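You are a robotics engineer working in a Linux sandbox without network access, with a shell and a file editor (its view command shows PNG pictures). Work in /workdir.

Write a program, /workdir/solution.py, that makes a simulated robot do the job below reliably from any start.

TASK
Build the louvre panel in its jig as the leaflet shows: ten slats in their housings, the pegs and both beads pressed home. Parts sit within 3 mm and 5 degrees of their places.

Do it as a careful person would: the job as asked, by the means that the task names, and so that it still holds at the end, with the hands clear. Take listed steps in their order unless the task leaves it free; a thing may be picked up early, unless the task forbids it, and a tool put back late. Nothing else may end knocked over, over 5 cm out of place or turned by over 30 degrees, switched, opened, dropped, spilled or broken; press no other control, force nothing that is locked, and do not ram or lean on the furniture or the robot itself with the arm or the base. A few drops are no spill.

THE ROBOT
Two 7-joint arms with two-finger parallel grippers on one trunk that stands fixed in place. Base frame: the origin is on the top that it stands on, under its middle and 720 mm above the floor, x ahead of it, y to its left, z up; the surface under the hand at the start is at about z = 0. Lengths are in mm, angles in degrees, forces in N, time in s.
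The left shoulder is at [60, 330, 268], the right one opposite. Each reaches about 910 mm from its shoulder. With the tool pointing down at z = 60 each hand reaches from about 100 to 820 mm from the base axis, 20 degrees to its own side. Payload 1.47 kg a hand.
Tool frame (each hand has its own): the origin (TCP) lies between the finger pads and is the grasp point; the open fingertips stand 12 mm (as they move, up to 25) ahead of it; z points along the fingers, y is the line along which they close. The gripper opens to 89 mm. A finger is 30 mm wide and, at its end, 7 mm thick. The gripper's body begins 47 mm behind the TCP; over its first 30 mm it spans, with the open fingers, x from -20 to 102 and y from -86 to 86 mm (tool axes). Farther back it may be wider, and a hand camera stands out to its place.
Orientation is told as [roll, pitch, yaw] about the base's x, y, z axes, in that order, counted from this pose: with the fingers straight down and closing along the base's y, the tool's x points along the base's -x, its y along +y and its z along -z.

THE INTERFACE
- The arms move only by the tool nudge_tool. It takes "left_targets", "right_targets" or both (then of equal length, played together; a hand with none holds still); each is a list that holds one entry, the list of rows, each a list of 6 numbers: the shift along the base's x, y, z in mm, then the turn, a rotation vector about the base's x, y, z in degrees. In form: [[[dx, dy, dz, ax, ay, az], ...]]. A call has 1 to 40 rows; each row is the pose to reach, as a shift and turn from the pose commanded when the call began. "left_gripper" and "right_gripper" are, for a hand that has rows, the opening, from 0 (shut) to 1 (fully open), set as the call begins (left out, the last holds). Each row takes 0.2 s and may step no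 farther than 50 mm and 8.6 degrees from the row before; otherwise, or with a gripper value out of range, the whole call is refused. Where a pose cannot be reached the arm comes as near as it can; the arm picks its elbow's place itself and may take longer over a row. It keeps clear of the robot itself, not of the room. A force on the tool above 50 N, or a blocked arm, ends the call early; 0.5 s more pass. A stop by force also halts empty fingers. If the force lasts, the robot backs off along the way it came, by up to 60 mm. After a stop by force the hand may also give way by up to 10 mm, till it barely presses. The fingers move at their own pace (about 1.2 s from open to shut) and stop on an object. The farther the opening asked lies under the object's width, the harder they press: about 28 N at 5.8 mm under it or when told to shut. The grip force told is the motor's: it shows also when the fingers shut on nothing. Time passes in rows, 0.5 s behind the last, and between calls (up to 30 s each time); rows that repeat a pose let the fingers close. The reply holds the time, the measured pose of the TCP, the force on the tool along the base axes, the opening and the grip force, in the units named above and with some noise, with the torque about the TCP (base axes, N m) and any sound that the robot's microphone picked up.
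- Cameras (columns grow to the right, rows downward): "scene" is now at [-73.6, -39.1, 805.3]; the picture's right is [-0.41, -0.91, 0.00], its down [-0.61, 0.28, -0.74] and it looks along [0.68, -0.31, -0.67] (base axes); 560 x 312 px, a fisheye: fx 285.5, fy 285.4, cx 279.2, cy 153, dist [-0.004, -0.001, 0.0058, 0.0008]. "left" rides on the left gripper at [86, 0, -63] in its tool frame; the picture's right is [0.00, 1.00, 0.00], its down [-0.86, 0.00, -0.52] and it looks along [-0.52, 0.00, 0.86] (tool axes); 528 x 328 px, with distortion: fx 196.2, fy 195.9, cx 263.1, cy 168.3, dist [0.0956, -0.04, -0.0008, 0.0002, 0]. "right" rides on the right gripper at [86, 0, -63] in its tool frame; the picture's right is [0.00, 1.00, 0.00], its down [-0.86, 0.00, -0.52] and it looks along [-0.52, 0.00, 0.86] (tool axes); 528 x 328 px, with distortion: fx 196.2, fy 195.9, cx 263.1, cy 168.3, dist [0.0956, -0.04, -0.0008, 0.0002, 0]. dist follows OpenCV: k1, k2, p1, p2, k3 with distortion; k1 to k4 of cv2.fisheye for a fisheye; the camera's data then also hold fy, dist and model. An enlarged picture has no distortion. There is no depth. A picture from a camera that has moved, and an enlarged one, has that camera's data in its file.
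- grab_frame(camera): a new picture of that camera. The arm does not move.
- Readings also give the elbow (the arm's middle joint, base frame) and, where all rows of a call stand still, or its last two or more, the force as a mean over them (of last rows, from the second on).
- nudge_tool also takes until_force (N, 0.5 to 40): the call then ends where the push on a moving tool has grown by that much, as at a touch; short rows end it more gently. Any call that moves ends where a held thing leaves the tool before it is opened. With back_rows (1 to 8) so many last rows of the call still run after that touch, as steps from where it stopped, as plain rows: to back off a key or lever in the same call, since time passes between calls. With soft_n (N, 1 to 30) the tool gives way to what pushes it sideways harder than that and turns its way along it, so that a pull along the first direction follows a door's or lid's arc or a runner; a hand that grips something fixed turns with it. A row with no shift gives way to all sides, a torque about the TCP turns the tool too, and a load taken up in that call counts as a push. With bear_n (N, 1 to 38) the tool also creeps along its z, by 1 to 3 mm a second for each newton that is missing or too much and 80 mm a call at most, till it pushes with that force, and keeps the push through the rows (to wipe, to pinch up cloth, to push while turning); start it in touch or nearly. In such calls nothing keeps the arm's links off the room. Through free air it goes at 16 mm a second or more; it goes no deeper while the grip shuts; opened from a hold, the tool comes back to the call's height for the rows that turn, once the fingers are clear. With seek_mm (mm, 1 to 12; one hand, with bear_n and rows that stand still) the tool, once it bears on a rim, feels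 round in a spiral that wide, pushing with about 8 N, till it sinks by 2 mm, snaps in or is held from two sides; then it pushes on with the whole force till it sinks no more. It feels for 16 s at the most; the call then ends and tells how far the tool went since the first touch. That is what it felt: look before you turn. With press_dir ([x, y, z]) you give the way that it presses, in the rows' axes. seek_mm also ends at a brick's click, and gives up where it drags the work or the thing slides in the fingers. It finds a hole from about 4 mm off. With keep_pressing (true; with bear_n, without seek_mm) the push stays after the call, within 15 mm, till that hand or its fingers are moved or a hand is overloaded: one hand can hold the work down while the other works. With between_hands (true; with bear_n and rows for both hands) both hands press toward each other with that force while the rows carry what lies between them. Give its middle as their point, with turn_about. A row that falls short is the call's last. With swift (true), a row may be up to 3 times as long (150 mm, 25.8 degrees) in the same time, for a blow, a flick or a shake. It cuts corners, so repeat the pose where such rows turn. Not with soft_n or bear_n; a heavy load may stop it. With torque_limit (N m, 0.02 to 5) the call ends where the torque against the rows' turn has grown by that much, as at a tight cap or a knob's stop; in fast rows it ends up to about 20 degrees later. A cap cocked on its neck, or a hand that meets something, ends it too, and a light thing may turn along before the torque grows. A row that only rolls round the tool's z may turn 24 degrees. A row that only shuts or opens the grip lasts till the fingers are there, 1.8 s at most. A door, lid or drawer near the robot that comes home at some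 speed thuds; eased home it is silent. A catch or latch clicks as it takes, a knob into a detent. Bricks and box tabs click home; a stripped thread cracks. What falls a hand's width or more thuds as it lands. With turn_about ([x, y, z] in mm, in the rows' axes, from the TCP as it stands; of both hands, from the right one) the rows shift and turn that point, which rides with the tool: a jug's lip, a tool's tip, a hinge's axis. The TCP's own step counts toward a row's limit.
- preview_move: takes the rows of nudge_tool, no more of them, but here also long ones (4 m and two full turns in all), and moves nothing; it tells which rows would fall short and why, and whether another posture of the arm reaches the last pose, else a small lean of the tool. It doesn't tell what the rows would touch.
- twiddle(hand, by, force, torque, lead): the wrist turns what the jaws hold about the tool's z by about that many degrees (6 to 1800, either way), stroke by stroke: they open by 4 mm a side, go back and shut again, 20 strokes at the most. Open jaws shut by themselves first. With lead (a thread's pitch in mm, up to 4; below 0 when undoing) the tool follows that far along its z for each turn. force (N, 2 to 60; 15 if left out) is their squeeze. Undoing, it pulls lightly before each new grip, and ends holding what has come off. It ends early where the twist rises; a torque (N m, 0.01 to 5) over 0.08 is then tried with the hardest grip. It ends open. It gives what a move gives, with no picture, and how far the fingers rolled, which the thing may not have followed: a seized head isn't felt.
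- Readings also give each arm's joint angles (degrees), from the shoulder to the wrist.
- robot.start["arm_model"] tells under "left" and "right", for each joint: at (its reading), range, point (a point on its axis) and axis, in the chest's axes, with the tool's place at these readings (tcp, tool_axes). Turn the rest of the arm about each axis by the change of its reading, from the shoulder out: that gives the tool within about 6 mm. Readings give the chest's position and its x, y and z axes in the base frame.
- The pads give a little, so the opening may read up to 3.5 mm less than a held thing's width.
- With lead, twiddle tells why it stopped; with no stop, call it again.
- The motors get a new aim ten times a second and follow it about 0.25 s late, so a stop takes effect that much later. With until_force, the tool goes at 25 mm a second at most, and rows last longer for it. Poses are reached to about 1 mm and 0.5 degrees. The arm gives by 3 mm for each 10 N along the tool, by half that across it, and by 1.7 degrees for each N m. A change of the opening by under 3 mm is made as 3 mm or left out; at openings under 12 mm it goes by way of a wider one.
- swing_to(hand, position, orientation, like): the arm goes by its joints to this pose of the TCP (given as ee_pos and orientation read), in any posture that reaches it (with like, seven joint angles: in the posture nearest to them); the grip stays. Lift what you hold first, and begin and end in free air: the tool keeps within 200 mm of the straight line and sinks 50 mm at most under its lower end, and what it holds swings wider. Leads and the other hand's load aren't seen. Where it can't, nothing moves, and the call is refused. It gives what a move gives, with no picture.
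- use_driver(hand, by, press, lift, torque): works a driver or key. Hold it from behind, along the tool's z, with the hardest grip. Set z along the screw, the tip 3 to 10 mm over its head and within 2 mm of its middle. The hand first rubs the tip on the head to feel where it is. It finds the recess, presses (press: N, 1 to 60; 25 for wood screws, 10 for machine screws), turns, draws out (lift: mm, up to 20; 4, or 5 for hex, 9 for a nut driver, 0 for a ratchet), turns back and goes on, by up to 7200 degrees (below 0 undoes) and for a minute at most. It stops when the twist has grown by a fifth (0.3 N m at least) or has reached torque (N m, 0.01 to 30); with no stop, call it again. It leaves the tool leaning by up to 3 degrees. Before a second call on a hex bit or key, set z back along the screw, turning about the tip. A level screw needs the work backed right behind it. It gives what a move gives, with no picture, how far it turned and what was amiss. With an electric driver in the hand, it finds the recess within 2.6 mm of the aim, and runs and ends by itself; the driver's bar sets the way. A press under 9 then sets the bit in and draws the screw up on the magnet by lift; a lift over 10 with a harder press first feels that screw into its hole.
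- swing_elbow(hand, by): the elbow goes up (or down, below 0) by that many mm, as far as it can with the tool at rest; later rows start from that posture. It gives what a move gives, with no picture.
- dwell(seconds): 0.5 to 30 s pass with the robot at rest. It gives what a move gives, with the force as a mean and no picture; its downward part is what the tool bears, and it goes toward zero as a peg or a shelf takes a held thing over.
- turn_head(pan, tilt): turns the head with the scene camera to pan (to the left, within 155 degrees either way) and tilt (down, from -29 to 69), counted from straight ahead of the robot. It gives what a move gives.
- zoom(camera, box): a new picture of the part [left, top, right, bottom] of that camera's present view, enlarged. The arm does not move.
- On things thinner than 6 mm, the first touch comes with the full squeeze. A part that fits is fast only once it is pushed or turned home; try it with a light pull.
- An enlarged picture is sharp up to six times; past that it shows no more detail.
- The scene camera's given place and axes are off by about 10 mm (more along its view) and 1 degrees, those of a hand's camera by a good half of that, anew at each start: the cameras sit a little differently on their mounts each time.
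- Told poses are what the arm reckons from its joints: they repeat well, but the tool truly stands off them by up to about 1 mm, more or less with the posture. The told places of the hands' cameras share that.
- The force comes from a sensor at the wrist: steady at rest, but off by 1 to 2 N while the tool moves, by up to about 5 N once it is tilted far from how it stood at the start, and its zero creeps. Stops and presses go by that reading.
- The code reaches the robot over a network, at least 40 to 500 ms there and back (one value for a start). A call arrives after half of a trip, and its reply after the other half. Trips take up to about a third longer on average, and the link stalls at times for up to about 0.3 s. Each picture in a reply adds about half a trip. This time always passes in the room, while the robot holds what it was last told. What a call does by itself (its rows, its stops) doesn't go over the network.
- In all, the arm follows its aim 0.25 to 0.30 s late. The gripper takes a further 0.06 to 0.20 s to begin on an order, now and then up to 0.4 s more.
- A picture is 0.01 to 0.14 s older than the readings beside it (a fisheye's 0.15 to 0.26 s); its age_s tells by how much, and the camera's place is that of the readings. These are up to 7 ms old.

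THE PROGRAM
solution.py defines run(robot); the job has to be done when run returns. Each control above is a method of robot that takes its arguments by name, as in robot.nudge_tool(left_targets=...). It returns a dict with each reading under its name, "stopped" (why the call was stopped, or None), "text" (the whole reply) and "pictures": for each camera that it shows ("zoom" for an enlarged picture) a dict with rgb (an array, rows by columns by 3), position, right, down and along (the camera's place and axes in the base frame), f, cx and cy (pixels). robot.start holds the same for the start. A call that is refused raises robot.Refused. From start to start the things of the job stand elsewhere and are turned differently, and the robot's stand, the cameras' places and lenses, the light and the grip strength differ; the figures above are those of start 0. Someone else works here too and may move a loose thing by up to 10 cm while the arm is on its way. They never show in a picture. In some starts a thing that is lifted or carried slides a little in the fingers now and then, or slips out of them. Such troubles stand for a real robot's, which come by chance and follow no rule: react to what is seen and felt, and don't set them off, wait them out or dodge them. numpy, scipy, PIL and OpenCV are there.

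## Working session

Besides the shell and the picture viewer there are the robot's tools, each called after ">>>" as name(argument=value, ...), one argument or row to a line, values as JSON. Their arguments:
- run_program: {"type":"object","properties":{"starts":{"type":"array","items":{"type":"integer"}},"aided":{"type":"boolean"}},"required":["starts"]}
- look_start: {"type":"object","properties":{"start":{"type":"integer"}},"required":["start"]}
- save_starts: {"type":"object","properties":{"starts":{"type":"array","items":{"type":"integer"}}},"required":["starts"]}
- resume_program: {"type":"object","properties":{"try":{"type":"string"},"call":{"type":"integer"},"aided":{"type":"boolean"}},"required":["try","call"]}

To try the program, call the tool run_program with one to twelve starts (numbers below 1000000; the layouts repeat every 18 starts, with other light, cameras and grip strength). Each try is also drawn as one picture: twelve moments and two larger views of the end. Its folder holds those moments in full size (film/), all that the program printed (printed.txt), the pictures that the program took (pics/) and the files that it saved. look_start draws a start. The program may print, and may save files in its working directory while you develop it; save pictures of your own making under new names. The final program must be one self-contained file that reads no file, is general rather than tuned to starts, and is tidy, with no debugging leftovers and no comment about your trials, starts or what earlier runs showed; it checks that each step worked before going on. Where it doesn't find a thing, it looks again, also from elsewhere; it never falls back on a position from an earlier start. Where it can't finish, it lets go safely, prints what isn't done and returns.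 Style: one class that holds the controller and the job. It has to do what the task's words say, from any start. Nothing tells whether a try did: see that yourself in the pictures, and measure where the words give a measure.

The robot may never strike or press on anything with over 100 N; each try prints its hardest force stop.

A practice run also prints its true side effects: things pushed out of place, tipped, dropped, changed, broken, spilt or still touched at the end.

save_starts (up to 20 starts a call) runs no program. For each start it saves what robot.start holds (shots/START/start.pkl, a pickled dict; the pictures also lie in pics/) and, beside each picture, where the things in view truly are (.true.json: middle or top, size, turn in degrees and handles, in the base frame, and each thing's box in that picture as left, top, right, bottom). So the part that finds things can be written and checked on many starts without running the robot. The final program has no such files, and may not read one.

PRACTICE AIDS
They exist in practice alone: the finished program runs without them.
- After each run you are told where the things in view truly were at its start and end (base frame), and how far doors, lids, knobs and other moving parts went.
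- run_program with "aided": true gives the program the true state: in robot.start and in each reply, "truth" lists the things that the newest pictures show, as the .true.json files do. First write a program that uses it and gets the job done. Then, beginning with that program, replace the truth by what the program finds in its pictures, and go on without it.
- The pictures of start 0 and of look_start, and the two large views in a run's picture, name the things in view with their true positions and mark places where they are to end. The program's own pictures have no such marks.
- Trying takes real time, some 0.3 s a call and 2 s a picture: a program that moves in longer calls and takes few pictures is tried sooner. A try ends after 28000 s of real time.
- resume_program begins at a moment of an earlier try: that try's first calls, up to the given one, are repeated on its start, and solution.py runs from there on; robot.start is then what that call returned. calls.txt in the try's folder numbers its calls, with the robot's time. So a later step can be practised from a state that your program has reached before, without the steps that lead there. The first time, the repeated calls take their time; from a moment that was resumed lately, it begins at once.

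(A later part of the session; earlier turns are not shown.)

```bash
cd /workdir && cat src/c_vision.py; cat dev/z_log.py dev/sum.py build.sh; ls runs | tail -20
```

```text
    # Seeing

    def see(self, hand, *points):
        """A view from the hand's camera, and an enlarged one of each point that it shows."""
        picture = self.call('grab_frame', camera=hand)['pictures'][hand]
        views = [self.make_view(hand, picture)]
        size = np.array(picture['rgb'].shape[1::-1])
        for spot, inside in (self.project(views[0], point) for point in points):
            if inside:
                middle = (inv(views[0].lens) @ [*spot, 1])[:2] * picture['f'] + (picture['cx'], picture['cy'])
                corner = np.clip(middle - size / 7, 0, size * 5 / 7)
                enlarged = self.call('zoom', camera=hand, box=np.r_[corner, corner + size * 2 / 7].tolist())
                views.append(self.make_view(hand, enlarged['pictures']['zoom']))
        return views

    def see_from_head(self, point):
        """An enlarged view of the point from the head's camera."""
        wide = self.overview
        way = unit(point - wide['position']) @ np.c_[wide['right'], wide['down'], wide['along']]
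        middle = unit(way[:2]) * np.arccos(way[2].clip(-1, 1)) * wide['f'] + (wide['cx'], wide['cy'])
        size = np.array(wide['rgb'].shape[1::-1])
        corner = np.clip(middle - 64, 0, size - 128)
        enlarged = self.call('zoom', camera='scene', box=np.r_[corner, corner + 128].tolist())
        return [self.make_view('scene', enlarged['pictures']['zoom'])]

    def make_view(self, camera, picture):
        """A picture without distortion, with what is needed to project into it."""
        lens = np.array([[picture['f'], 0, picture['cx'] - 0.5],
                         [0, picture.get('fy', picture['f']), picture['cy'] - 0.5], [0, 0, 1]])
        image = np.asarray(picture['rgb'], np.float32)
        if np.any(picture.get('dist', 0)):
            finer = np.diag([1.4, 1.4, 1]) @ lens - [[0, 0, 0.09 * lens[0, 2]], [0, 0, 0.06 * lens[1, 2]], [0, 0, 0]]
            size = (int(image.shape[1] * 1.31), int(image.shape[0] * 1.34))
            maps = cv2.initUndistortRectifyMap(lens, np.array(picture['dist'], float), None, finer, size, cv2.CV_32FC1)
            image, lens = cv2.remap(image, *maps, cv2.INTER_CUBIC, borderMode=cv2.BORDER_REPLICATE), finer
        told = frame(picture['position'])
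        told[:3, :3] = Rotation.from_matrix(np.c_[picture['right'], picture['down'], picture['along']]).as_matrix()
        hands = grown(np.concatenate([self.hand_boxes(hand)[:-1 if hand == camera else None] for hand in OTHER]), 2)
        return Record(camera=camera, image=cv2.GaussianBlur(image, (0, 0), 0.7), lens=lens, told=told, gripper=hands,
                      segments=None)

    def camera(self, view):
        return view.told @ self.mount[view.camera]

    def project(self, view, points):
        """Pixels of the points, and whether each lies in the picture."""
        local = apply(inv(self.camera(view)), points) @ view.lens.T
        spots = local[..., :2] / np.maximum(local[..., 2:], 1)
        limits = np.array(view.image.shape[1::-1]) - 5
        return spots, (local[..., 2] > 20) & (spots > 4).all(-1) & (spots < limits).all(-1)

    def rays(self, view, spots):
        return np.insert(spots, 2, 1, axis=-1) @ (self.camera(view)[:3, :3] @ inv(view.lens)).T

    def tints(self, view, spots):
        """How much redder than green, how much greener than blue and how bright the picture is at these spots."""
        colours = sample(view.image, spots).clip(0)
        red, yellow = np.moveaxis(-np.diff(np.log(colours + 3)) - self.cast[view.camera], -1, 0)
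        return np.array([red, yellow, colours[..., 1]])

    def visible(self, things, view):
        """For each thing, the edge samples that the view should show."""
        eye = self.camera(view)[:3, 3]
        boxes = np.concatenate([view.gripper, grown(solid(self.known(*things) + things), -0.4)])
        shown = []
        for thing in things:
            edges = thing.shape.edges
            points = apply(thing.pose, edges[:, 0])
            keep = facing(edges, apply(inv(thing.pose), eye)) & self.project(view, points)[1]
            keep[keep] = first_hit(boxes, points[keep], eye) == 1
            shown.append(edges[keep])
        return shown

    def match(self, view, points, ways, reach):
        """For each edge sample: the way across it, how far off the picture's edge is, its quality, a pixel's size."""
        across = unit(np.cross(points - self.camera(view)[:3, 3], ways))
        spots = self.project(view, points)[0]
        slope = self.project(view, points + across)[0] - spots
        pixel = 1 / np.maximum(norm(slope, axis=1, keepdims=True), 1e-3)
        spread = np.maximum(reach, pixel)
        steps = np.linspace(-2.5, 2.5, 21)
        half = np.maximum(spread / 4, pixel)
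        rise = 0
        for side in SIDES:
            rise += side * sample(view.image, spots[:, None] + slope[:, None] * (steps * spread + side * half)[..., None])
        contrast = norm(rise @ VIVID, axis=2)
        left, mid, right = contrast[:, :-2], contrast[:, 1:-1], contrast[:, 2:]
        offset = steps[1:-1] + 0.125 * (right - left) / np.maximum(2 * mid - left - right, 1e-3)
        quality = np.where((mid >= left) & (mid > right), mid ** 2 / (mid ** 2 + (12 + 16 * reach) ** 2) * np.exp(-offset ** 2 / 2), 0)
        best = np.arange(len(points)), quality.argmax(1)
        return across, offset[best].clip(-3, 3) * spread[:, 0], quality[best], pixel[:, 0]

    def align(self, things, views, spread, reaches=(3, 2, 1, 0.5), axes=None, mount=None):
        """Moves the things as one till their edges lie on those in the views; returns how well they agree.

        spread is how far they may be off along and about the axes; with mount, that hand's camera is fitted too.
        """
        axes = frame(things[0].pose[:3, 3]) if axes is None else axes
        stiffness = np.maximum([*spread, *([6] * 3 + [0.7] * 3 if mount else [0] * 6)], 1e-4) ** -2.0
        total = np.zeros(12)
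        for reach in reaches:
            shown = [self.visible(things, view) for view in views]
            for _ in range(3):
                rows, misses, weights = [np.zeros((0, 12))], [[]], [[]]
                for view, edges in zip(views, shown):
                    points = np.concatenate([apply(t.pose, e[:, 0]) for t, e in zip(things, edges)])
                    ways = np.concatenate([e[:, 1] @ t.pose[:3, :3].T for t, e in zip(things, edges)])
                    if len(points):
                        across, miss, quality, pixel = self.match(view, points, ways, reach)
                        rows.append(np.c_[levers(axes, points, across), -levers(self.camera(view), points, across)])
                        misses.append(miss)
                        weights.append(quality / (pixel ** 2 + 0.5 + reach ** 2 / 4))
                rows, misses, weights = map(np.concatenate, (rows, misses, weights))
                step = np.linalg.solve((rows.T * weights) @ rows + np.diag(stiffness),
                                       (rows.T * weights) @ misses - stiffness * total)
                total += step
                change = axes @ frame(step[:3], step[3:6]) @ inv(axes)
                for thing in things:
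                    thing.pose = change @ thing.pose
                if mount:
                    self.mount[mount] = self.mount[mount] @ frame(step[6:9], step[9:])
        return self.agreement(things, views)

    def agreement(self, things, views, reach=0.7):
        """From 0 to 1: how well the views show the things' edges and colours where they are thought to be."""
        found, expected = 0, 40
        for view in views:
            for thing, edges in zip(things, self.visible(things, view)):
                if len(edges):
                    spots = self.project(view, apply(thing.pose, inward(edges)))[0]
                    right = thing.shape.colour(*self.tints(view, spots[None]))[0]
                    quality = self.match(view, apply(thing.pose, edges[:, 0]), edges[:, 1] @ thing.pose[:3, :3].T, reach)[2]
                    lengths = norm(edges[:, 1], axis=1) + 1
                    found += (quality * (0.2 + 0.8 * right)) @ lengths
                    expected += lengths.sum()
        return found / expected

    def clues(self, view, known, colour):
        """What a view shows of things that aren't known yet.

        That is its straight edges as pairs of rays, the nearness to them for eight directions, where it has the
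        colour and where the fingers aren't in the way.
        """
        if view.segments is None:
            planes = view.image.mean(2), 128 + 2.5 * (view.image[..., 0] - view.image[..., 1])
            found = [cv2.createLineSegmentDetector().detect(plane.clip(0, 255).astype(np.uint8))[0] for plane in planes]
            view.segments = np.concatenate([np.zeros((0, 1, 4))] + [f for f in found if f is not None]).reshape(-1, 2, 2)
        camera, size = self.camera(view), view.image.shape[:2]
        grid = np.moveaxis(np.indices(size)[::-1], 0, -1)
        coarse = self.rays(view, grid[3::6, 3::6])
        clear = first_hit(view.gripper, camera[:3, 3] + 400 * coarse.reshape(-1, 3), camera[:3, 3]) == 1
        clear = cv2.resize(clear.reshape(coarse.shape[:2]).astype(np.float32), size[::-1]) > 0.9
        tinted = (colour(*self.tints(view, grid)) & clear).astype(np.float32)
        starts, ways = view.segments[:, :1], np.diff(view.segments, axis=1)
        beside = [starts + ways * [[0.2], [0.5], [0.8]] + 2.5 * side * unit(ways)[..., ::-1] * [1, -1] for side in SIDES]
        segments = view.segments[np.any([sample(tinted, spots).sum(1) > 1.5 for spots in beside], 0)]
        blank = np.ones((8, *size), np.uint8)

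        def draw(strokes, slack, value, width):
            for (a, b), layers in zip(strokes.round().astype(int), heading(strokes[:, 1] - strokes[:, 0], slack).T):
                for layer in set(layers):
                    cv2.line(blank[layer], a, b, value, width)

        draw(segments, 0.4, 0, 1)
        for thing, edges in zip(known, self.visible(known, view)):
            draw(self.project(view, apply(thing.pose, edges[:, :1] + edges[:, 1:2] * [[-0.6], [0.6]]))[0], 0.9, 1, 4)
        near = np.exp(-np.array([cv2.distanceTransform(layer, cv2.DIST_L2, 3).clip(0, 20) for layer in blank]) ** 2 / 12)
        return Record(view=view, rays=self.rays(view, segments), near=near, clear=clear,
                      tinted=cv2.dilate(tinted, np.ones((3, 3))))

    def support(self, clue, points, ways):
        """For edge samples: how near they lie to a clue's edge of their direction, and whether they are in view."""
        spots, inside = self.project(clue.view, points)
        layer = heading(self.project(clue.view, points + unit(ways))[0] - spots)[0]
        column, row = np.moveaxis((spots * inside[..., None] + 0.5).astype(int), -1, 0)
        return clue.near[layer, row, column], inside & clue.clear[row, column]

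    def lines(self, form, clue, clues, region):
        """Lines in space that could be long edges of the shape: one view's edges, lifted to where the others see them."""
        eye, rays = self.camera(clue.view)[:3, 3], clue.rays[(clue.rays[..., 2] < -0.2).all(1)]
        levels = np.array(list(product(np.arange(3, 90, 6), repeat=2)))
        ends = eye + rays[:, None] * ((levels - eye[2]) / rays[:, None, :, 2])[..., None]
        ways = ends[:, :, 1] - ends[:, :, 0]
        lengths, rise = norm(ways, axis=2) / form.half.max() / 2, abs(unit(ways)[..., 2])
        able = (lengths > 0.25) & (lengths < 1.15) & (rise < 0.7) & (abs(apply(inv(region), ends)) < 1).all((2, 3))
        points = ends[able][:, :1] + ways[able][:, None] * np.linspace(0.1, 0.9, 5)[:, None]
        scores = np.where(able, 0.5 - 0.3 * rise, -9)
        for other in clues:
            value, inside = self.support(other, points, ways[able][:, None])
            scores[able] += 9 * (value.mean(1).clip(0, 0.6) - 0.6) if other is clue else ((value - 0.4) * inside).mean(1)
        best = np.arange(len(rays))[:, None], np.argsort(-scores, 1)[:, :3]
        worth = (scores[best].clip(-1, 1) * lengths[best]).ravel()
        return ends[best].reshape(-1, 2, 3)[np.argsort(-worth)[:min(60, (worth > 0).sum())]]

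    def rank(self, form, poses, clues, count):
        """The poses in the order of their support, judged by about that many edge samples."""
        run = np.cumsum(norm(form.edges[:, 1], axis=1))
        edges = form.edges[np.unique(np.searchsorted(run, np.linspace(0, run[-1], count)))]
        scores = np.zeros(len(poses))
        for clue, first in product(clues, range(0, len(poses), 4000)):
            turns, places = poses[first:first + 4000, :3, :3], poses[first:first + 4000, None, :3, 3]
            points, ways, inner = (v @ turns.transpose(0, 2, 1) for v in (edges[:, 0], edges[:, 1], inward(edges)))
            value, inside = self.support(clue, points + places, ways)
            value = value + sample(clue.tinted, self.project(clue.view, inner + places)[0]) - 1.1
            eyes = ((self.camera(clue.view)[:3, 3] - places) @ turns)[:, 0]
            scores[first:first + 4000] += (value * inside * facing(edges, eyes)).sum(1)
        return poses[np.argsort(-scores)]

    def search(self, thing, views, region, hints=(), phantoms=()):
        """Looks for the thing at the hints and in the region, but not at the phantoms; returns the best agreement."""
        form, thing.pose = thing.shape, None
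        known = self.known()
        clues = [self.clues(view, known, form.colour) for view in views]
        poses = along(np.concatenate([self.lines(form, clue, clues, region) for clue in clues]))
        poses = (poses[:, None] @ form.leads).reshape(-1, 4, 4)
        poses = self.rank(form, self.rank(form, poses, clues, 24)[:2000], clues, 150)
        world, tried, results = solid(known), [], [(0, None)]
        for pose in [*hints, *poses[:600]]:
            crowd = [other for other in tried if norm(other[:3, 3] - pose[:3, 3]) < form.half.max() / 2]
            if len(tried) == 16 + len(hints) or len(crowd) == 6 or among(form, pose, crowd, 6, 12):
                continue
            if any(pose is hint for hint in hints) or gap(pose @ form.boxes, world) > -8:
                tried.append(pose)
                thing.pose = pose
                score = self.align([thing], views, [8] * 6, (3, 1.5, 0.7))
                rests = not known or -3 < gap(solid([thing]), world) < 5 or among(form, thing.pose, hints, 3, 8)
                if rests and not among(form, thing.pose, phantoms, 8, 20):
                    results.append((score - 0.08 * (form is BEAD and thing.pose[2, 2] < -0.5), thing.pose))
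        score, thing.pose = max(results, key=lambda result: result[0])
        return score

    def refit(self, part, views, spread, starts, axes=None):
        """Aligns the part, also from those of the starts that the views favour; returns the agreement."""
        results = [(self.align([part], views, spread, axes=axes) + 0.05, part.pose)]
        promises = []
        for part.pose in starts:
            promises.append(self.agreement([part], views, 1.5))
        for part.pose in starts[np.argsort(promises)[-3:]]:
            results.append((self.align([part], views, spread, (2, 1, 0.5), axes), part.pose))
        part.pose = max(results, key=lambda result: result[0])[1]
        return self.agreement([part], views)

    def tell_apart(self, part, views):
        """Settles which way round a frame member lies, as its outline is much the same each way."""
        if part.shape is STILE or part.shape is RAIL:
            results = []
            for part.pose in part.pose @ FLIPS[:4 // len(part.shape.alike)]:
                results.append((self.align([part], views, (0.5,) * 6, (1.5, 0.7)), part.pose))
            part.pose = max(results, key=lambda result: result[0])[1]

    def balance(self, views):
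        """Takes the cameras' colour cast from the bare board beside the packer."""
        points = apply(self.jig.pose, [(x, y, 15) for x in (72, 90) for y in range(-130, 131, 20)])
        tints = []
        for view in views:
            spots, inside = self.project(view, points)
            tints.append(self.tints(view, spots[None])[:2, 0, inside])
        self.cast[views[0].camera] += np.clip(np.median(np.hstack(tints), axis=1) - (0.19, 0.15), -0.1, 0.1)


# ---- development only ----
import sys, time, functools, traceback, pickle
np.set_printoptions(precision=1, suppress=True, linewidth=220)
_depth = [0]
def _six(T): return np.r_[T[:3, 3], turn_of(T)]
def _say(*a): print(' ' * _depth[0] + ' '.join(str(x) for x in a), file=_LOG)
def _true(self, part):
    ts = [t for t in getattr(self, '_truth', []) if part.shape.name.split()[-1] in t['name'] and (('hinge' in t['name']) == ('hinge' in part.shape.name))]
    if not ts or part.pose is None: return ''
    t = min(ts, key=lambda t: norm(np.array(t['centre']) - part.pose[:3, 3]))
    return 'err %s yaw %s tilt %s' % (part.pose[:3, 3] - t['centre'], t.get('yaw'), t.get('tilt'))
def _desc(x):
    if isinstance(x, Record):
        if hasattr(x, 'hand') and hasattr(x, 'part'): return '%s grip %s w%.0f o%.0f of %s' % (x.hand, _six(x.pose @ DOWN), x.width, x.opening, _desc(x.part))
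        if hasattr(x, 'hover'): return x.name
        if hasattr(x, 'shape'): return '%s@%s' % (x.shape.name, None if x.pose is None else _six(x.pose))
        return '.'
    if isinstance(x, list): return '[%d]' % len(x)
    if isinstance(x, np.ndarray): return str(_six(x)) if x.shape == (4, 4) else (str(x) if x.size < 7 else '..')
    if isinstance(x, float): return '%.2f' % x
    return str(x)
def _wrap(name, before=True, after=None):
    f = getattr(Louvre, name)
    @functools.wraps(f)
    def g(self, *a, **k):
        if before: _say('>', name, *map(_desc, a), 't=%.0f' % self.reading['clock'])
        _depth[0] += 1; t0 = time.process_time()
        try: r = f(self, *a, **k)
        except RuntimeError as e:
            if before: _say('!!', name, e)
            raise
        finally: _depth[0] -= 1
        if after: after(self, r, time.process_time() - t0, *a, **k)
        return r
    setattr(Louvre, name, g)
for _n in ('pick', 'hand_over', 'insert', 'lay_down', 'press', 'find', 'fill'): _wrap(_n)
_wrap('calibrate', True, lambda s, r, t, h: _say('mount', r, _six(s.mount[h]), 'jig', _six(s.jig.pose), 'cast', s.cast[h] * 100))
_wrap('calibrate_head', False, lambda s, r, t: _say('head', _six(s.mount['scene']), s.cast['scene'] * 100, '%.1fs' % t))
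_wrap('search', False, lambda s, r, t, p, v, *a: _say('search %.2f' % r, _desc(p), _true(s, p) if p.shape is not LOADED_JIG else '', '%.1fs' % t))
_wrap('refit', False, lambda s, r, t, p, v, *a: _say('refit %.2f last %.2f' % (r, s.agreement([p], v[-1:])), _desc(p), _true(s, p), '#%d' % s._calls))
_wrap('track_load', False, lambda s, r, t: _say(' held', _six(s.hold.pose @ DOWN)))
_wrap('track_frame', False, lambda s, r, t, *a: _say('frame %.2f' % r, np.round(_six(s.jig.pose)[[0, 1, 5]], 2).tolist()))
_wrap('take_stock', True, lambda s, r, t: _say('stock missing', [p.shape.name for p in s.loose() if p.pose is None], '%.1fs' % t))
_wrap('inspect', True, lambda s, r, t, seats: _say('unfilled', [x.name for x in seats if not s.filled(x)]))
_wrap('plan', False, lambda s, r, t, p, seat: (len(r) != 1 or t > 2) and _say('plan', _desc(p), '%.1fs' % t, *['\n      %s %s w%.0f' % (h.hand, _six(h.pose @ DOWN), h.width) for h in r]))
_wrap('check_seat', False, lambda s, r, t, p, seat, h: _say('height %.1f' % s.height(p, seat), s.entered(p, seat), 'yaw %.0f' % turn_of(p.pose)[2]))
def _called(s, r, t, control, **k):
    s._calls = getattr(s, '_calls', 0) + 1
    if r.get('truth') is not None and control == 'grab_frame': s._truth = r['truth']
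    if control == 'nudge_tool':
        h = 'left' if 'left_targets' in k else 'right'
        J = np.round(r[h + '_joint angles']).astype(int)
        extra = [l for l in r['text'].split('\n') if not l.startswith(('left', 'right', 'chest', 'head', 'clock', 'stopped'))]
        opts = {a: b for a, b in k.items() if a in ('until_force', 'bear_n', 'seek_mm')}
        if opts or r['stopped'] or extra or J[1] > 49 or J[5] < 12 or abs(J[6]) > 165 or k.get(h + '_gripper') == 0:
            _say('.', '#%d' % s._calls, h[0], opts or '', r[h + '_ee_pos'], 'F', r[h + '_contact_force'], 'T', r[h + '_torque'], 'w', r[h + '_grip_width'], 'J', J.tolist(),
                 (r['stopped'] or '').replace('stopped in ', '').replace('the force on the tool changed by as much as was asked', 'TOUCH')[:70], extra or '')
_wrap('call', False, _called)
_pics = [0]
def _made(s, r, t, *a): r.index = _pics[0]; _pics[0] += 1
_wrap('make_view', False, _made)
_FORMS = [HINGE_STILE, STILE, RAIL, SLAT, BEAD, PEG]
def _dumping(name):
    f = getattr(Louvre, name)
    def g(self, part, views, *a, **k):
        if self.parts and any(part is p for p in self.parts):
            with open('dump.pkl', 'ab') as out:
                pickle.dump(dict(name=name, call=self._calls, mount=self.mount, cast=self.cast, jig=self.jig.pose, part=[p is part for p in self.parts].index(True),
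                                 parts=[(p.pose, p.seat and p.seat.name) for p in self.parts], views=[(v.camera, v.index, v.gripper.astype(np.float32)) for v in views],
                                 args=a[:1], pose=part.pose, truth=getattr(self, '_truth', None), held=bool(self.hold)), out)
        return f(self, part, views, *a, **k)
    setattr(Louvre, name, g)
_dumping('search'); _dumping('refit')
def run(robot):
    global _LOG
    _LOG = open('log.txt', 'w', buffering=1)
    if 'scene' not in robot.start.get('pictures', {}) or 'left_ee_pos' not in robot.start:
        robot.start = {**robot.dwell(seconds=0.5), 'pictures': {'scene': None}}
    L = Louvre(robot)
    try: _main(L)
    except Exception:
        traceback.print_exc(file=_LOG); print(traceback.format_exc()[-600:])
    _say('END t=%.0f calls %d cpu %.0f' % (L.reading['clock'], L._calls, time.process_time()))
def _main(L): L.build()
import sys,re,glob
for pat in sys.argv[1:]:
  for run in sorted(glob.glob('/workdir/runs/'+pat)):
    name=''; ev={}; lines=open(run+'/log.txt').read().split('\n'); out=[]
    for l in lines:
        m=re.match(r'> fill (.*) t=',l)
        if m: name=m.group(1)
        def add(k): ev.setdefault(name,[]).append(k)
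        if "'seek_mm'" in l: add('s')
        if "'until_force': 10" in l: add('d')
        if '> hand_over' in l: add('H')
        if '> find' in l: add('F')
        if '> lay_down' in l: add('L')
        if '> press' in l and not name.startswith(('peg','bead')): add('P')
        if '!!' in l: out.append('   %s: %s'%(name,l.strip()))
        if l.strip().startswith('. #') and ('row ' in l) and 'TOUCH' not in l and 'sank' not in l: out.append('   %s: %s'%(name,l.strip()[:230]))
        if 'unfilled' in l and '[]' not in l or 'Traceback' in l: out.append('   '+l)
    print(run.split('/')[-1],lines[-2],'|',' '.join('%s:%s'%(k.replace(' ',''),''.join(v)) for k,v in ev.items()))
    for o in out: print(o)
#!/bin/bash
# build.sh [extra dev files...]
cd /workdir; cat src/[a-y]_*.py "$@" > solution.py; python3 -c "import solution" && wc -l solution.py; rm -rf __pycache__
025_start1
026_start0
026_start1
026_start10
026_start16
027_start0
028_start0
029_start0
029_start1
029_start12
029_start16
029_start4
030_start20
030_start23
030_start26
030_start27
030_start28
030_start29
030_start33
030_start35
```

```bash
cd /workdir && python3 dev/sum.py '030*' | cut -c1-260 | head -90
```

```text
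030_start20 END t=1104 calls 501 cpu 77 | rail2:d peg1:sFFsLFsssLFFF
   peg 1: !! insert it does not go in
   peg 1: !! insert it does not go in
   peg 1: !! insert it does not go in
   peg 1: !! insert it does not go in
030_start23 END t=1746 calls 983 cpu 120 | closingstile:s peg1:sFFFFFFFF peg2:sFFFFFF peg3:s peg4:sF bead1:s bead2:s
   peg 2: !! pick the fingers missed the peg
   peg 2: !! pick the fingers missed the peg
030_start26 END t=1382 calls 680 cpu 133 | rail1:HddddddddddddddddddddddddLFH peg1:sFFsLFsssLFFF
   rail 1: !! insert it does not go in
   rail 1: !! insert it does not go in
   rail 1: !! insert it does not go in
   peg 1: !! insert it does not go in
   peg 1: !! insert it does not go in
   peg 1: !! insert it does not go in
   peg 1: !! insert it does not go in
030_start27 END t=1352 calls 672 cpu 105 | closingstile:F rail1:FFd rail2:Fdd peg1:sF peg2:sFFFFssLFHssL
   closing stile: . #53 r  [578.6, -128.5, 93.8] F [0.2, 0.3, 0.3] T [-0.05, 0.0, 0.0] w 2.9 J [46, 28, -27, 106, 16, 50, -79] row 7 (right hand): the held thing left the tool; the commanded pose i
   closing stile: !! insert the closing stile slipped out of the fingers
   rail 1: . #77 r  [470.3, -420.9, 119.1] F [0.0, 0.0, -0.1] T [-0.01, -0.01, 0.02] w 8.0 J [9, 0, -21, 137, -2, 43, -11] row 5 (right hand): the held thing left the tool; the commanded pose i
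   rail 1: !! insert the rail slipped out of the fingers
   rail 1: !! pick the rail is not where it was
   rail 2: . #143 r  [444.6, -557.9, 98.9] F [0.0, 0.0, 0.3] T [0.01, 0.0, 0.01] w 2.9 J [0, 8, -31, 132, 7, 42, -38] row 6 (right hand): the held thing left the tool; the commanded pose i
   rail 2: !! pick the rail slipped out of the fingers
   peg 2: !! pick the fingers missed the peg
   peg 2: !! pick the fingers missed the peg
   peg 2: !! insert it does not go in
   peg 2: !! insert it does not go in
   peg 2: !! hand_over the peg does not sit in the fingers as it should
   peg 2: !! insert it does not go in
   peg 2: !! insert it does not go in
030_start28 END t=1262 calls 615 cpu 93 | peg1:s peg2:s peg3:sFFsLFHsssLFFF
   peg 3: !! insert it does not go in
   peg 3: !! insert it does not go in
   peg 3: !! insert it does not go in
   peg 3: !! insert it does not go in
030_start29 END t=1492 calls 798 cpu 87 | peg1:sFFFFF peg2:sFFFFFFFF peg3:s peg4:s bead2:s
030_start33 END t=1716 calls 869 cpu 130 | closingstile:s rail2:dd peg1:sFFFFFF peg2:sFFFF peg3:sFssLFHHsssLFFF
   peg 3: !! insert it does not go in
   peg 3: !! insert it does not go in
   peg 3: !! insert it does not go in
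   peg 3: !! insert it does not go in
   peg 3: !! insert it does not go in
030_start35 END t=2026 calls 974 cpu 130 | rail1:d peg1:sFFFF peg2:sFFFFFF peg3:sF peg4:F slat3:FF slat10:H bead2:s
   slat 3: !! pick the slat is not where it was
   slat 3: !! pick the slat is not where it was
```

```bash
cd /workdir && for r in 030_start20 030_start23 030_start28; do echo == $r; grep -n -A22 '> fill peg 1' runs/$r/log.txt | cut -c1-250 | head -40; done
```

```text
== 030_start20
80:> fill peg 1 t=259
81- > pick right grip [36.1 -0.   0.  69.3 69.3 69.3] w13 o31 of peg@[ 637.5 -458.5   39.1   74.1  -66.    74.2] t=259
82-  refit 0.76 last 0.68 peg@[ 637.4 -458.6   39.1   74.1  -66.    74.2] err [ 0.4 72.4  0.1] yaw 90.0 tilt 0 #129
83-  refit 0.75 last 0.58 peg@[ 637.4 -458.5   39.2   74.1  -66.    74.3] err [ 0.4 72.5  0.2] yaw 90.0 tilt 0 #132
84-  . #134 r {'until_force': 4} [637.7, -457.9, 75.0] F [0.1, -0.4, -0.2] T [0.06, 0.03, 0.02] w 31.4 J [0, 34, -15, 97, 10, 50, -25]  
85-  . #135 r  [637.5, -457.8, 74.9] F [-0.2, -0.5, 0.2] T [0.08, -0.03, 0.01] w 12.8 J [0, 34, -15, 97, 10, 50, -25]  
86-   refit 0.59 last 0.50 peg@[ 637.1 -458.    89.5   73.8  -65.9   74. ] err [ 0.1 73.  50.5] yaw 90.0 tilt 0 #138
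87-   held [35.8  0.1  0.1 69.3 69.3 69.3]
88- > insert peg 1 t=278
89-   refit 0.61 last 0.50 peg@[579.1  43.6 108.9  -0.3 -89.6   0. ] err [-57.9 538.6  69.9] yaw 90.0 tilt 0 #142
90-   held [  35.7   -0.5    0.  -109.9   29.6 -111. ]
91-  frame 0.62 [498.12, -127.1, 0.12]
92-   refit 0.61 last 0.58 peg@[580.5  42.8  89.4   0.4 -90.3   0. ] err [ 0.5 -0.2  0.4] yaw 114.0 tilt 1 #145
93-   held [  35.7   -0.5   -0.3 -110.1   29.5 -110.7]
94-  frame 0.64 [498.11, -127.32, 0.1]
95-  . #147 r {'until_force': 5} [580.7, 43.0, 93.5] F [0.6, 0.5, -0.5] T [0.13, -0.04, 0.0] w 12.8 J [36, 41, 0, 81, 0, 58, 6] row 20 (right hand): TOUCH; the commanded pose now lies on the row's l 
96-  . #148 r {'bear_n': 10, 'seek_mm': 3} [581.4, 43.4, 87.8] F [0.0, 0.1, 0.9] T [0.11, 0.03, 0.01] w 12.8 J [36, 42, 0, 80, 0, 58, 5] row 11 (right hand): it sank and bears again, or is held from two side ['the right tool went since the first touc
97- > press peg@[579.8  42.8  52.1   0.1 -90.    0.1] peg 1 35 t=304
98-  . #151 r  [579.6, 42.9, 138.6] F [0.2, -0.6, 0.0] T [0.09, 0.04, 0.0] w 0.0 J [39, 38, -5, 78, 4, 64, 34]  
99-  . #153 r {'until_force': 3} [580.2, 43.1, 97.7] F [0.1, -0.4, 0.6] T [0.07, 0.05, 0.01] w 0.0 J [39, 41, -5, 80, 4, 59, 34] row 12 (right hand): TOUCH; the commanded pose now lies on the row's l 
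100-  . #154 r {'until_force': 35} [581.9, 44.9, 95.7] F [-1.2, -1.3, 2.2] T [0.01, 0.04, 0.0] w 0.0 J [39, 41, -5, 80, 4, 58, 34] row 28 (right hand): TOUCH; the commanded pose now lies on the row's l 
101- > find peg@None t=320
102-  search 0.65 peg@[579.6  43.3  49.8  -0.8 -89.1  -0.3] err [-0.4  0.3 -0.2] yaw 112.0 tilt 1 1.2s
== 030_start23
80:> fill peg 1 t=209
81- > pick right grip [36.1 -0.   0.  35.2 84.9 35.2] w13 o31 of peg@[ 636.  -458.1   38.7   78.5  -62.7   78.6] t=209
82-  refit 0.76 last 0.70 peg@[ 637.2 -457.9   38.7   78.5  -62.7   78.6] err [ 0.2 73.1 -0.3] yaw 90.0 tilt 0 #128
83-  refit 0.80 last 0.66 peg@[ 637.3 -458.    38.7   78.4  -62.8   78.6] err [ 0.3 73.  -0.3] yaw 90.0 tilt 0 #131
84-  . #133 r {'until_force': 4} [637.2, -458.0, 74.3] F [-0.1, -0.2, -0.2] T [0.04, -0.02, -0.02] w 31.4 J [0, 34, -15, 97, 11, 50, 13]  
85-  . #134 r  [637.1, -458.0, 74.2] F [-0.3, -0.3, -0.3] T [0.05, -0.04, -0.02] w 12.9 J [1, 34, -16, 97, 11, 50, 13]  
86-   refit 0.51 last 0.47 peg@[ 638.4 -457.8   89.3   79.1  -63.1   77.5] err [ 1.4 73.2 50.3] yaw 90.0 tilt 0 #137
87-   held [35.5  1.2 -0.5 35.2 85.8 35.3]
88- > insert peg 1 t=224
89-   refit 0.60 last 0.49 peg@[580.5  44.  108.9   0.3 -90.4  -0.3] err [-56.5 539.   69.9] yaw 90.0 tilt 0 #141
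90-   held [  35.6   -1.3    1.  -110.    29.4 -110.8]
91-  frame 0.66 [496.93, -125.38, -0.34]
92-   refit 0.64 last 0.56 peg@[579.6  44.5  89.   -0.2 -90.2  -0.6] err [0.6 0.5 0. ] yaw 152.0 tilt 0 #144
93-   held [  35.6   -1.4    1.  -109.9   29.5 -110.8]
94-  frame 0.65 [497.06, -125.38, -0.3]
95-  . #146 r {'until_force': 5} [579.3, 43.1, 102.5] F [-0.3, -0.2, -0.3] T [0.03, -0.04, -0.01] w 12.9 J [32, 40, 5, 82, -4, 58, 9] row 15 (right hand): TOUCH; the commanded pose now lies on the row's l 
96-  . #147 r {'bear_n': 10, 'seek_mm': 3} [580.0, 43.5, 87.1] F [-0.7, -0.4, 0.0] T [0.05, -0.07, -0.01] w 12.9 J [32, 41, 5, 83, -4, 55, 9] row 11 (right hand): it sank and bears again, or is held from two side ['the right tool went since the first
97- > press peg@[580.   44.2  51.6  -0.2 -90.   -0.2] peg 1 35 t=246
98-  . #150 r  [581.1, 44.1, 139.2] F [-0.2, -0.2, -0.2] T [0.03, -0.02, -0.01] w 0.0 J [35, 38, 1, 77, 0, 64, 36]  
99-  . #152 r {'until_force': 3} [580.0, 44.0, 97.6] F [-0.6, -0.5, 0.2] T [0.04, -0.02, -0.02] w 0.0 J [35, 41, 1, 80, 0, 60, 36] row 11 (right hand): TOUCH; the commanded pose now lies on the row's l 
100-  . #153 r {'until_force': 35} [582.1, 46.6, 95.8] F [-1.2, -1.3, 1.6] T [0.03, 0.0, -0.01] w 0.0 J [35, 41, 1, 80, 0, 58, 36] row 28 (right hand): TOUCH; the commanded pose now lies on the row's l 
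101- > find peg@None t=260
102-  search 0.68 peg@[579.9  45.5  50.3  -0.3 -90.   -0.3] err [-0.1  1.5  0.3] yaw 151.0 tilt 2 1.2s
--
477:> fill peg 1 t=1636
478-> fill peg 2 t=1636
479-> fill peg 3 t=1636
480-> fill peg 4 t=1636
481-> fill slat 1 t=1636
482-> fill slat 2 t=1636
483-> fill slat 3 t=1636
484-> fill slat 4 t=1636
485-> fill slat 5 t=1636
486-> fill slat 6 t=1636
487-> fill slat 7 t=1636
488-> fill slat 8 t=1636
489-> fill slat 9 t=1636
490-> fill slat 10 t=1636
491-> fill bead 1 t=1636
492- > pick right grip [  0.    0.   26.1   0.    0.  180. ] w26 o44 of bead@[ 521.6 -361.9   26.4   -0.    -0.1   -0.3] t=1636
== 030_start28
78:> fill peg 1 t=255
79- plan peg@[ 586.2 -209.6   38.9   84.8  -57.7   84.8] 3.1s 
80-      left [ 38.3   5.7  -5.7  28.5 108.1  44.8] w13
81- > pick left grip [ 38.3   5.7  -5.7  28.5 108.1  44.8] w13 o31 of peg@[ 586.2 -209.6   38.9   84.8  -57.7   84.8] t=255
82-  refit 0.66 last 0.66 peg@[ 586.7 -209.1   38.9   84.8  -57.7   84.8] err [-0.3 71.9 -0.1] yaw 90.0 tilt 0 #134
83-  refit 0.74 last 0.70 peg@[ 586.8 -208.9   38.9   84.8  -57.7   84.9] err [-0.2 72.1 -0.1] yaw 90.0 tilt 0 #137
84-  . #139 l {'until_force': 4} [580.4, -206.1, 76.2] F [0.3, -0.5, 1.2] T [0.04, 0.1, 0.0] w 31.2 J [42, 51, 9, 74, -29, 34, 43]  
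85-  . #140 l  [581.1, -205.6, 78.2] F [-0.4, 1.4, 4.9] T [0.1, 0.1, 0.0] w 13.2 J [42, 51, 9, 74, -29, 34, 43]  
86-   refit 0.43 last 0.39 peg@[ 589.  -210.    87.5   79.4  -58.9   90.5] err [ 2.  71.  48.5] yaw 90.0 tilt 0 #143
87-   held [ 38.8   4.1  -3.9  30.5 102.3  42.3]
88- > insert peg 1 t=276
89-   refit 0.53 last 0.44 peg@[526.7 294.9 109.2   4.5 -86.1  -4. ] err [-60.3 575.9  70.2] yaw 90.0 tilt 0 #147
90-   held [ 38.    6.6   3.7  71.3  65.2 113.3]
91-  frame 0.71 [446.78, 123.16, 0.07]
92-   refit 0.52 last 0.46 peg@[528.6 293.1  88.9  -0.2 -90.1   0.6] err [-58.4 574.1  49.9] yaw 90.0 tilt 0 #150
93-   held [ 38.    6.6   3.6  71.6  64.8 112.8]
94-  frame 0.73 [446.98, 123.39, 0.15]
95-  . #152 l {'until_force': 5} [525.1, 300.6, 96.5] F [0.1, 0.0, -0.2] T [0.09, 0.04, 0.0] w 12.9 J [-28, 7, 26, 137, 40, 30, -96] row 19 (left hand): TOUCH; the commanded pose now lies on the row's li 
96-  . #153 l {'bear_n': 10, 'seek_mm': 3} [526.6, 300.7, 90.3] F [-0.8, 0.0, 1.3] T [0.09, 0.02, 0.01] w 13.2 J [-28, 9, 26, 137, 41, 30, -98] row 10 (left hand): it sank and bears again, or is held from two sides ['the left tool went since the firs
97- > press peg@[528.6 293.6  52.4   0.1 -90.    0.1] peg 1 35 t=300
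98-  . #156 l  [528.8, 293.7, 138.9] F [0.4, -0.2, 0.0] T [0.03, 0.05, 0.01] w 0.0 J [-19, 7, 23, 125, -4, 49, 8]  
99-  . #158 l {'until_force': 3} [528.7, 293.1, 96.8] F [-0.3, -0.3, 0.7] T [0.02, -0.02, 0.01] w 0.0 J [-18, 12, 22, 127, -7, 42, 9] row 13 (left hand): TOUCH; the commanded pose now lies on the row's li 
100-  . #159 l {'until_force': 35} [529.4, 292.5, 84.4] F [-1.0, -0.1, 2.8] T [0.03, 0.07, 0.02] w 0.0 J [-17, 13, 22, 127, -8, 40, 10] row 31 (left hand): TOUCH; the commanded pose now lies on the row's li ['heard: snap']
```

```bash
cd /workdir && for r in 029_start0 029_start1 029_start12 029_start16 029_start4; do echo == $r; grep -E "bear_n': 3[56]" runs/$r/log.txt | cut -c1-330; done; cat dev/edit.py
```

```text
== 029_start0
  . #185 r {'bear_n': 35} [577.9, 40.7, 84.0] F [-0.5, -0.9, 1.9] T [0.04, 0.09, 0.0] w 0.0 J [29, 41, 9, 82, -7, 57, 39] row 8 (right hand): the force on the tool passed its limit at 50 N (th ['heard: snap', 'stops so far: 1, the hardest at 50 N']
  . #215 r {'bear_n': 35} [413.7, 40.4, 83.6] F [-1.1, -1.9, 35.3] T [0.13, 0.07, -0.02] w 0.0 J [21, 21, 26, 119, -14, 42, -34]  ['heard: snap', 'stops so far: 1, the hardest at 50 N']
  . #244 r {'bear_n': 35} [579.0, -299.5, 83.8] F [-2.0, -0.8, 36.4] T [0.09, 0.11, 0.0] w 0.0 J [2, 20, 2, 117, 0, 43, 3]  ['heard: snap', 'stops so far: 1, the hardest at 50 N']
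  . #273 r {'bear_n': 35} [413.3, -298.2, 83.7] F [-0.8, 1.0, 35.1] T [0.09, 0.09, -0.03] w 0.0 J [0, -7, 5, 152, 1, 34, 4]  ['heard: snap', 'stops so far: 1, the hardest at 50 N']
  . #541 r {'bear_n': 36} [573.7, -128.1, 83.4] F [0.5, -0.6, 36.0] T [0.0, 0.2, 0.0] w 0.0 J [18, 26, 4, 108, -2, 46, 23]  ['heard: snap', 'stops so far: 1, the hardest at 50 N']
  . #568 r {'bear_n': 36} [420.4, -127.1, 83.2] F [0.5, 0.7, 35.7] T [-0.03, 0.21, -0.03] w 0.0 J [15, 3, 15, 140, -1, 37, 30]  ['heard: snap', 'stops so far: 1, the hardest at 50 N']
== 029_start1
  . #151 r {'bear_n': 35} [579.3, 42.8, 83.1] F [0.5, 0.1, 34.2] T [0.03, 0.0, 0.01] w 0.0 J [39, 41, -4, 83, 4, 55, 34]  ['heard: snap']
  . #180 r {'bear_n': 35} [414.4, 41.6, 83.1] F [-0.9, -0.2, 35.2] T [0.03, -0.01, -0.03] w 0.0 J [34, 20, 13, 118, -7, 42, -39]  ['heard: snap']
  . #209 r {'bear_n': 35} [578.6, -297.3, 83.1] F [-0.7, -0.2, 34.3] T [0.03, 0.01, 0.01] w 0.0 J [11, 20, -8, 117, 4, 43, 0]  ['heard: snap']
  . #238 r {'bear_n': 35} [413.7, -297.4, 83.5] F [-1.5, -0.1, 34.7] T [0.0, 0.0, 0.0] w 0.0 J [10, -7, -5, 152, -1, 34, 6]  ['heard: snap']
  . #488 r {'bear_n': 36} [573.9, -127.4, 82.7] F [0.3, -0.5, 36.8] T [0.02, 0.07, 0.02] w 0.0 J [24, 26, -3, 108, 2, 46, 20]  ['heard: snap']
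  . #515 r {'bear_n': 36} [419.9, -127.2, 83.0] F [-0.8, -1.1, 1.4] T [0.1, 0.03, 0.01] w 0.0 J [20, 4, 9, 140, -1, 37, 30] row 5 (right hand): the force on the tool passed its limit at 50 N (th ['heard: snap', 'stops so far: 1, the hardest at 50 N']
== 029_start12
  . #157 r {'bear_n': 35} [578.7, 42.2, 83.7] F [-1.6, -0.1, 34.6] T [0.0, -0.01, -0.01] w 0.0 J [31, 41, 6, 84, -5, 55, 38]  ['heard: snap']
  . #186 r {'bear_n': 35} [414.1, 41.7, 83.9] F [-0.5, -0.1, 34.7] T [-0.06, -0.08, 0.02] w 0.0 J [22, 20, 25, 119, -13, 42, -34]  ['heard: snap']
  . #215 r {'bear_n': 35} [579.4, -297.5, 83.9] F [-2.2, -0.5, 36.3] T [-0.01, 0.02, 0.0] w 0.0 J [3, 20, 1, 117, -1, 42, 4]  ['heard: snap']
  . #244 r {'bear_n': 35} [414.6, -296.9, 83.9] F [-1.1, -0.6, 34.9] T [-0.05, 0.01, 0.02] w 0.0 J [1, -7, 4, 152, 1, 35, 5]  ['heard: snap']
  . #491 r {'bear_n': 36} [574.9, -125.8, 83.3] F [-0.5, 1.5, 35.9] T [-0.07, 0.0, 0.02] w 0.0 J [18, 26, 4, 108, -2, 46, 23]  ['heard: snap']
  . #518 r {'bear_n': 36} [421.3, -127.2, 83.7] F [-1.6, -0.2, 37.1] T [-0.04, 0.0, 0.07] w 0.0 J [16, 4, 13, 140, -1, 37, 30]  ['heard: snap']
== 029_start16
  . #179 r {'bear_n': 35} [576.7, 41.3, 83.7] F [-0.8, 0.2, 35.0] T [-0.02, -0.09, -0.01] w 0.0 J [45, 41, -12, 84, 10, 55, 30]  ['heard: snap']
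  . #208 r {'bear_n': 35} [412.6, 41.2, 83.6] F [-0.5, -0.1, 33.6] T [-0.01, -0.09, 0.01] w 0.0 J [42, 19, 4, 119, -2, 41, -42]  ['heard: snap']
  . #237 r {'bear_n': 35} [577.3, -298.0, 83.5] F [-2.0, -0.4, 34.7] T [-0.01, -0.07, 0.0] w 0.0 J [20, 20, -18, 117, 9, 42, -3]  ['heard: snap']
  . #266 r {'bear_n': 35} [412.6, -298.3, 83.4] F [-2.3, 0.7, 35.2] T [-0.03, -0.05, 0.01] w 0.0 J [19, -8, -15, 153, -3, 34, 7]  ['heard: snap']
  . #513 r {'bear_n': 36} [572.7, -126.7, 82.9] F [-1.0, -0.1, 36.2] T [-0.06, -0.07, 0.02] w 0.0 J [31, 26, -11, 108, 7, 46, 17]  ['heard: snap']
  . #540 r {'bear_n': 36} [420.1, -127.0, 83.3] F [-0.7, 0.3, 35.3] T [-0.03, -0.08, 0.0] w 0.0 J [27, 3, 2, 140, 0, 37, 29]  ['heard: snap']
== 029_start4
  . #153 r {'bear_n': 35} [577.6, -57.0, 84.2] F [1.4, 0.0, 33.6] T [0.07, -0.02, -0.01] w 0.0 J [46, 32, -21, 100, 15, 49, 18]  ['heard: snap']
  . #182 r {'bear_n': 35} [412.9, -57.8, 84.1] F [-1.4, -1.3, 35.4] T [0.09, 0.0, -0.03] w 0.0 J [43, 8, -5, 134, 1, 36, 37]  ['heard: snap']
  . #211 r {'bear_n': 35} [577.9, -396.4, 84.1] F [-1.2, -0.6, 35.4] T [0.11, 0.06, -0.03] w 0.0 J [14, 22, -22, 116, 12, 43, -15]  ['heard: snap']
  . #241 r {'bear_n': 35} [413.7, -396.6, 84.0] F [1.0, -0.1, 33.0] T [0.07, -0.06, -0.04] w 0.0 J [51, -13, -63, 150, -19, 36, 3]  ['heard: snap']
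  . #507 r {'bear_n': 36} [573.2, -226.5, 83.9] F [-0.5, -1.3, 36.1] T [0.09, 0.12, 0.03] w 0.0 J [46, 26, -37, 114, 22, 46, -3]  ['heard: snap']
  . #534 r {'bear_n': 36} [419.6, -226.0, 83.6] F [0.3, -2.0, 37.4] T [0.07, 0.23, -0.01] w 0.0 J [38, -4, -22, 148, -2, 35, 18]  ['heard: snap']
def edit(path, *pairs):
    s=open(path).read()
    for a,b in pairs:
        assert s.count(a)==1,(path,a,s.count(a))
        s=s.replace(a,b)
    open(path,'w').write(s)
```

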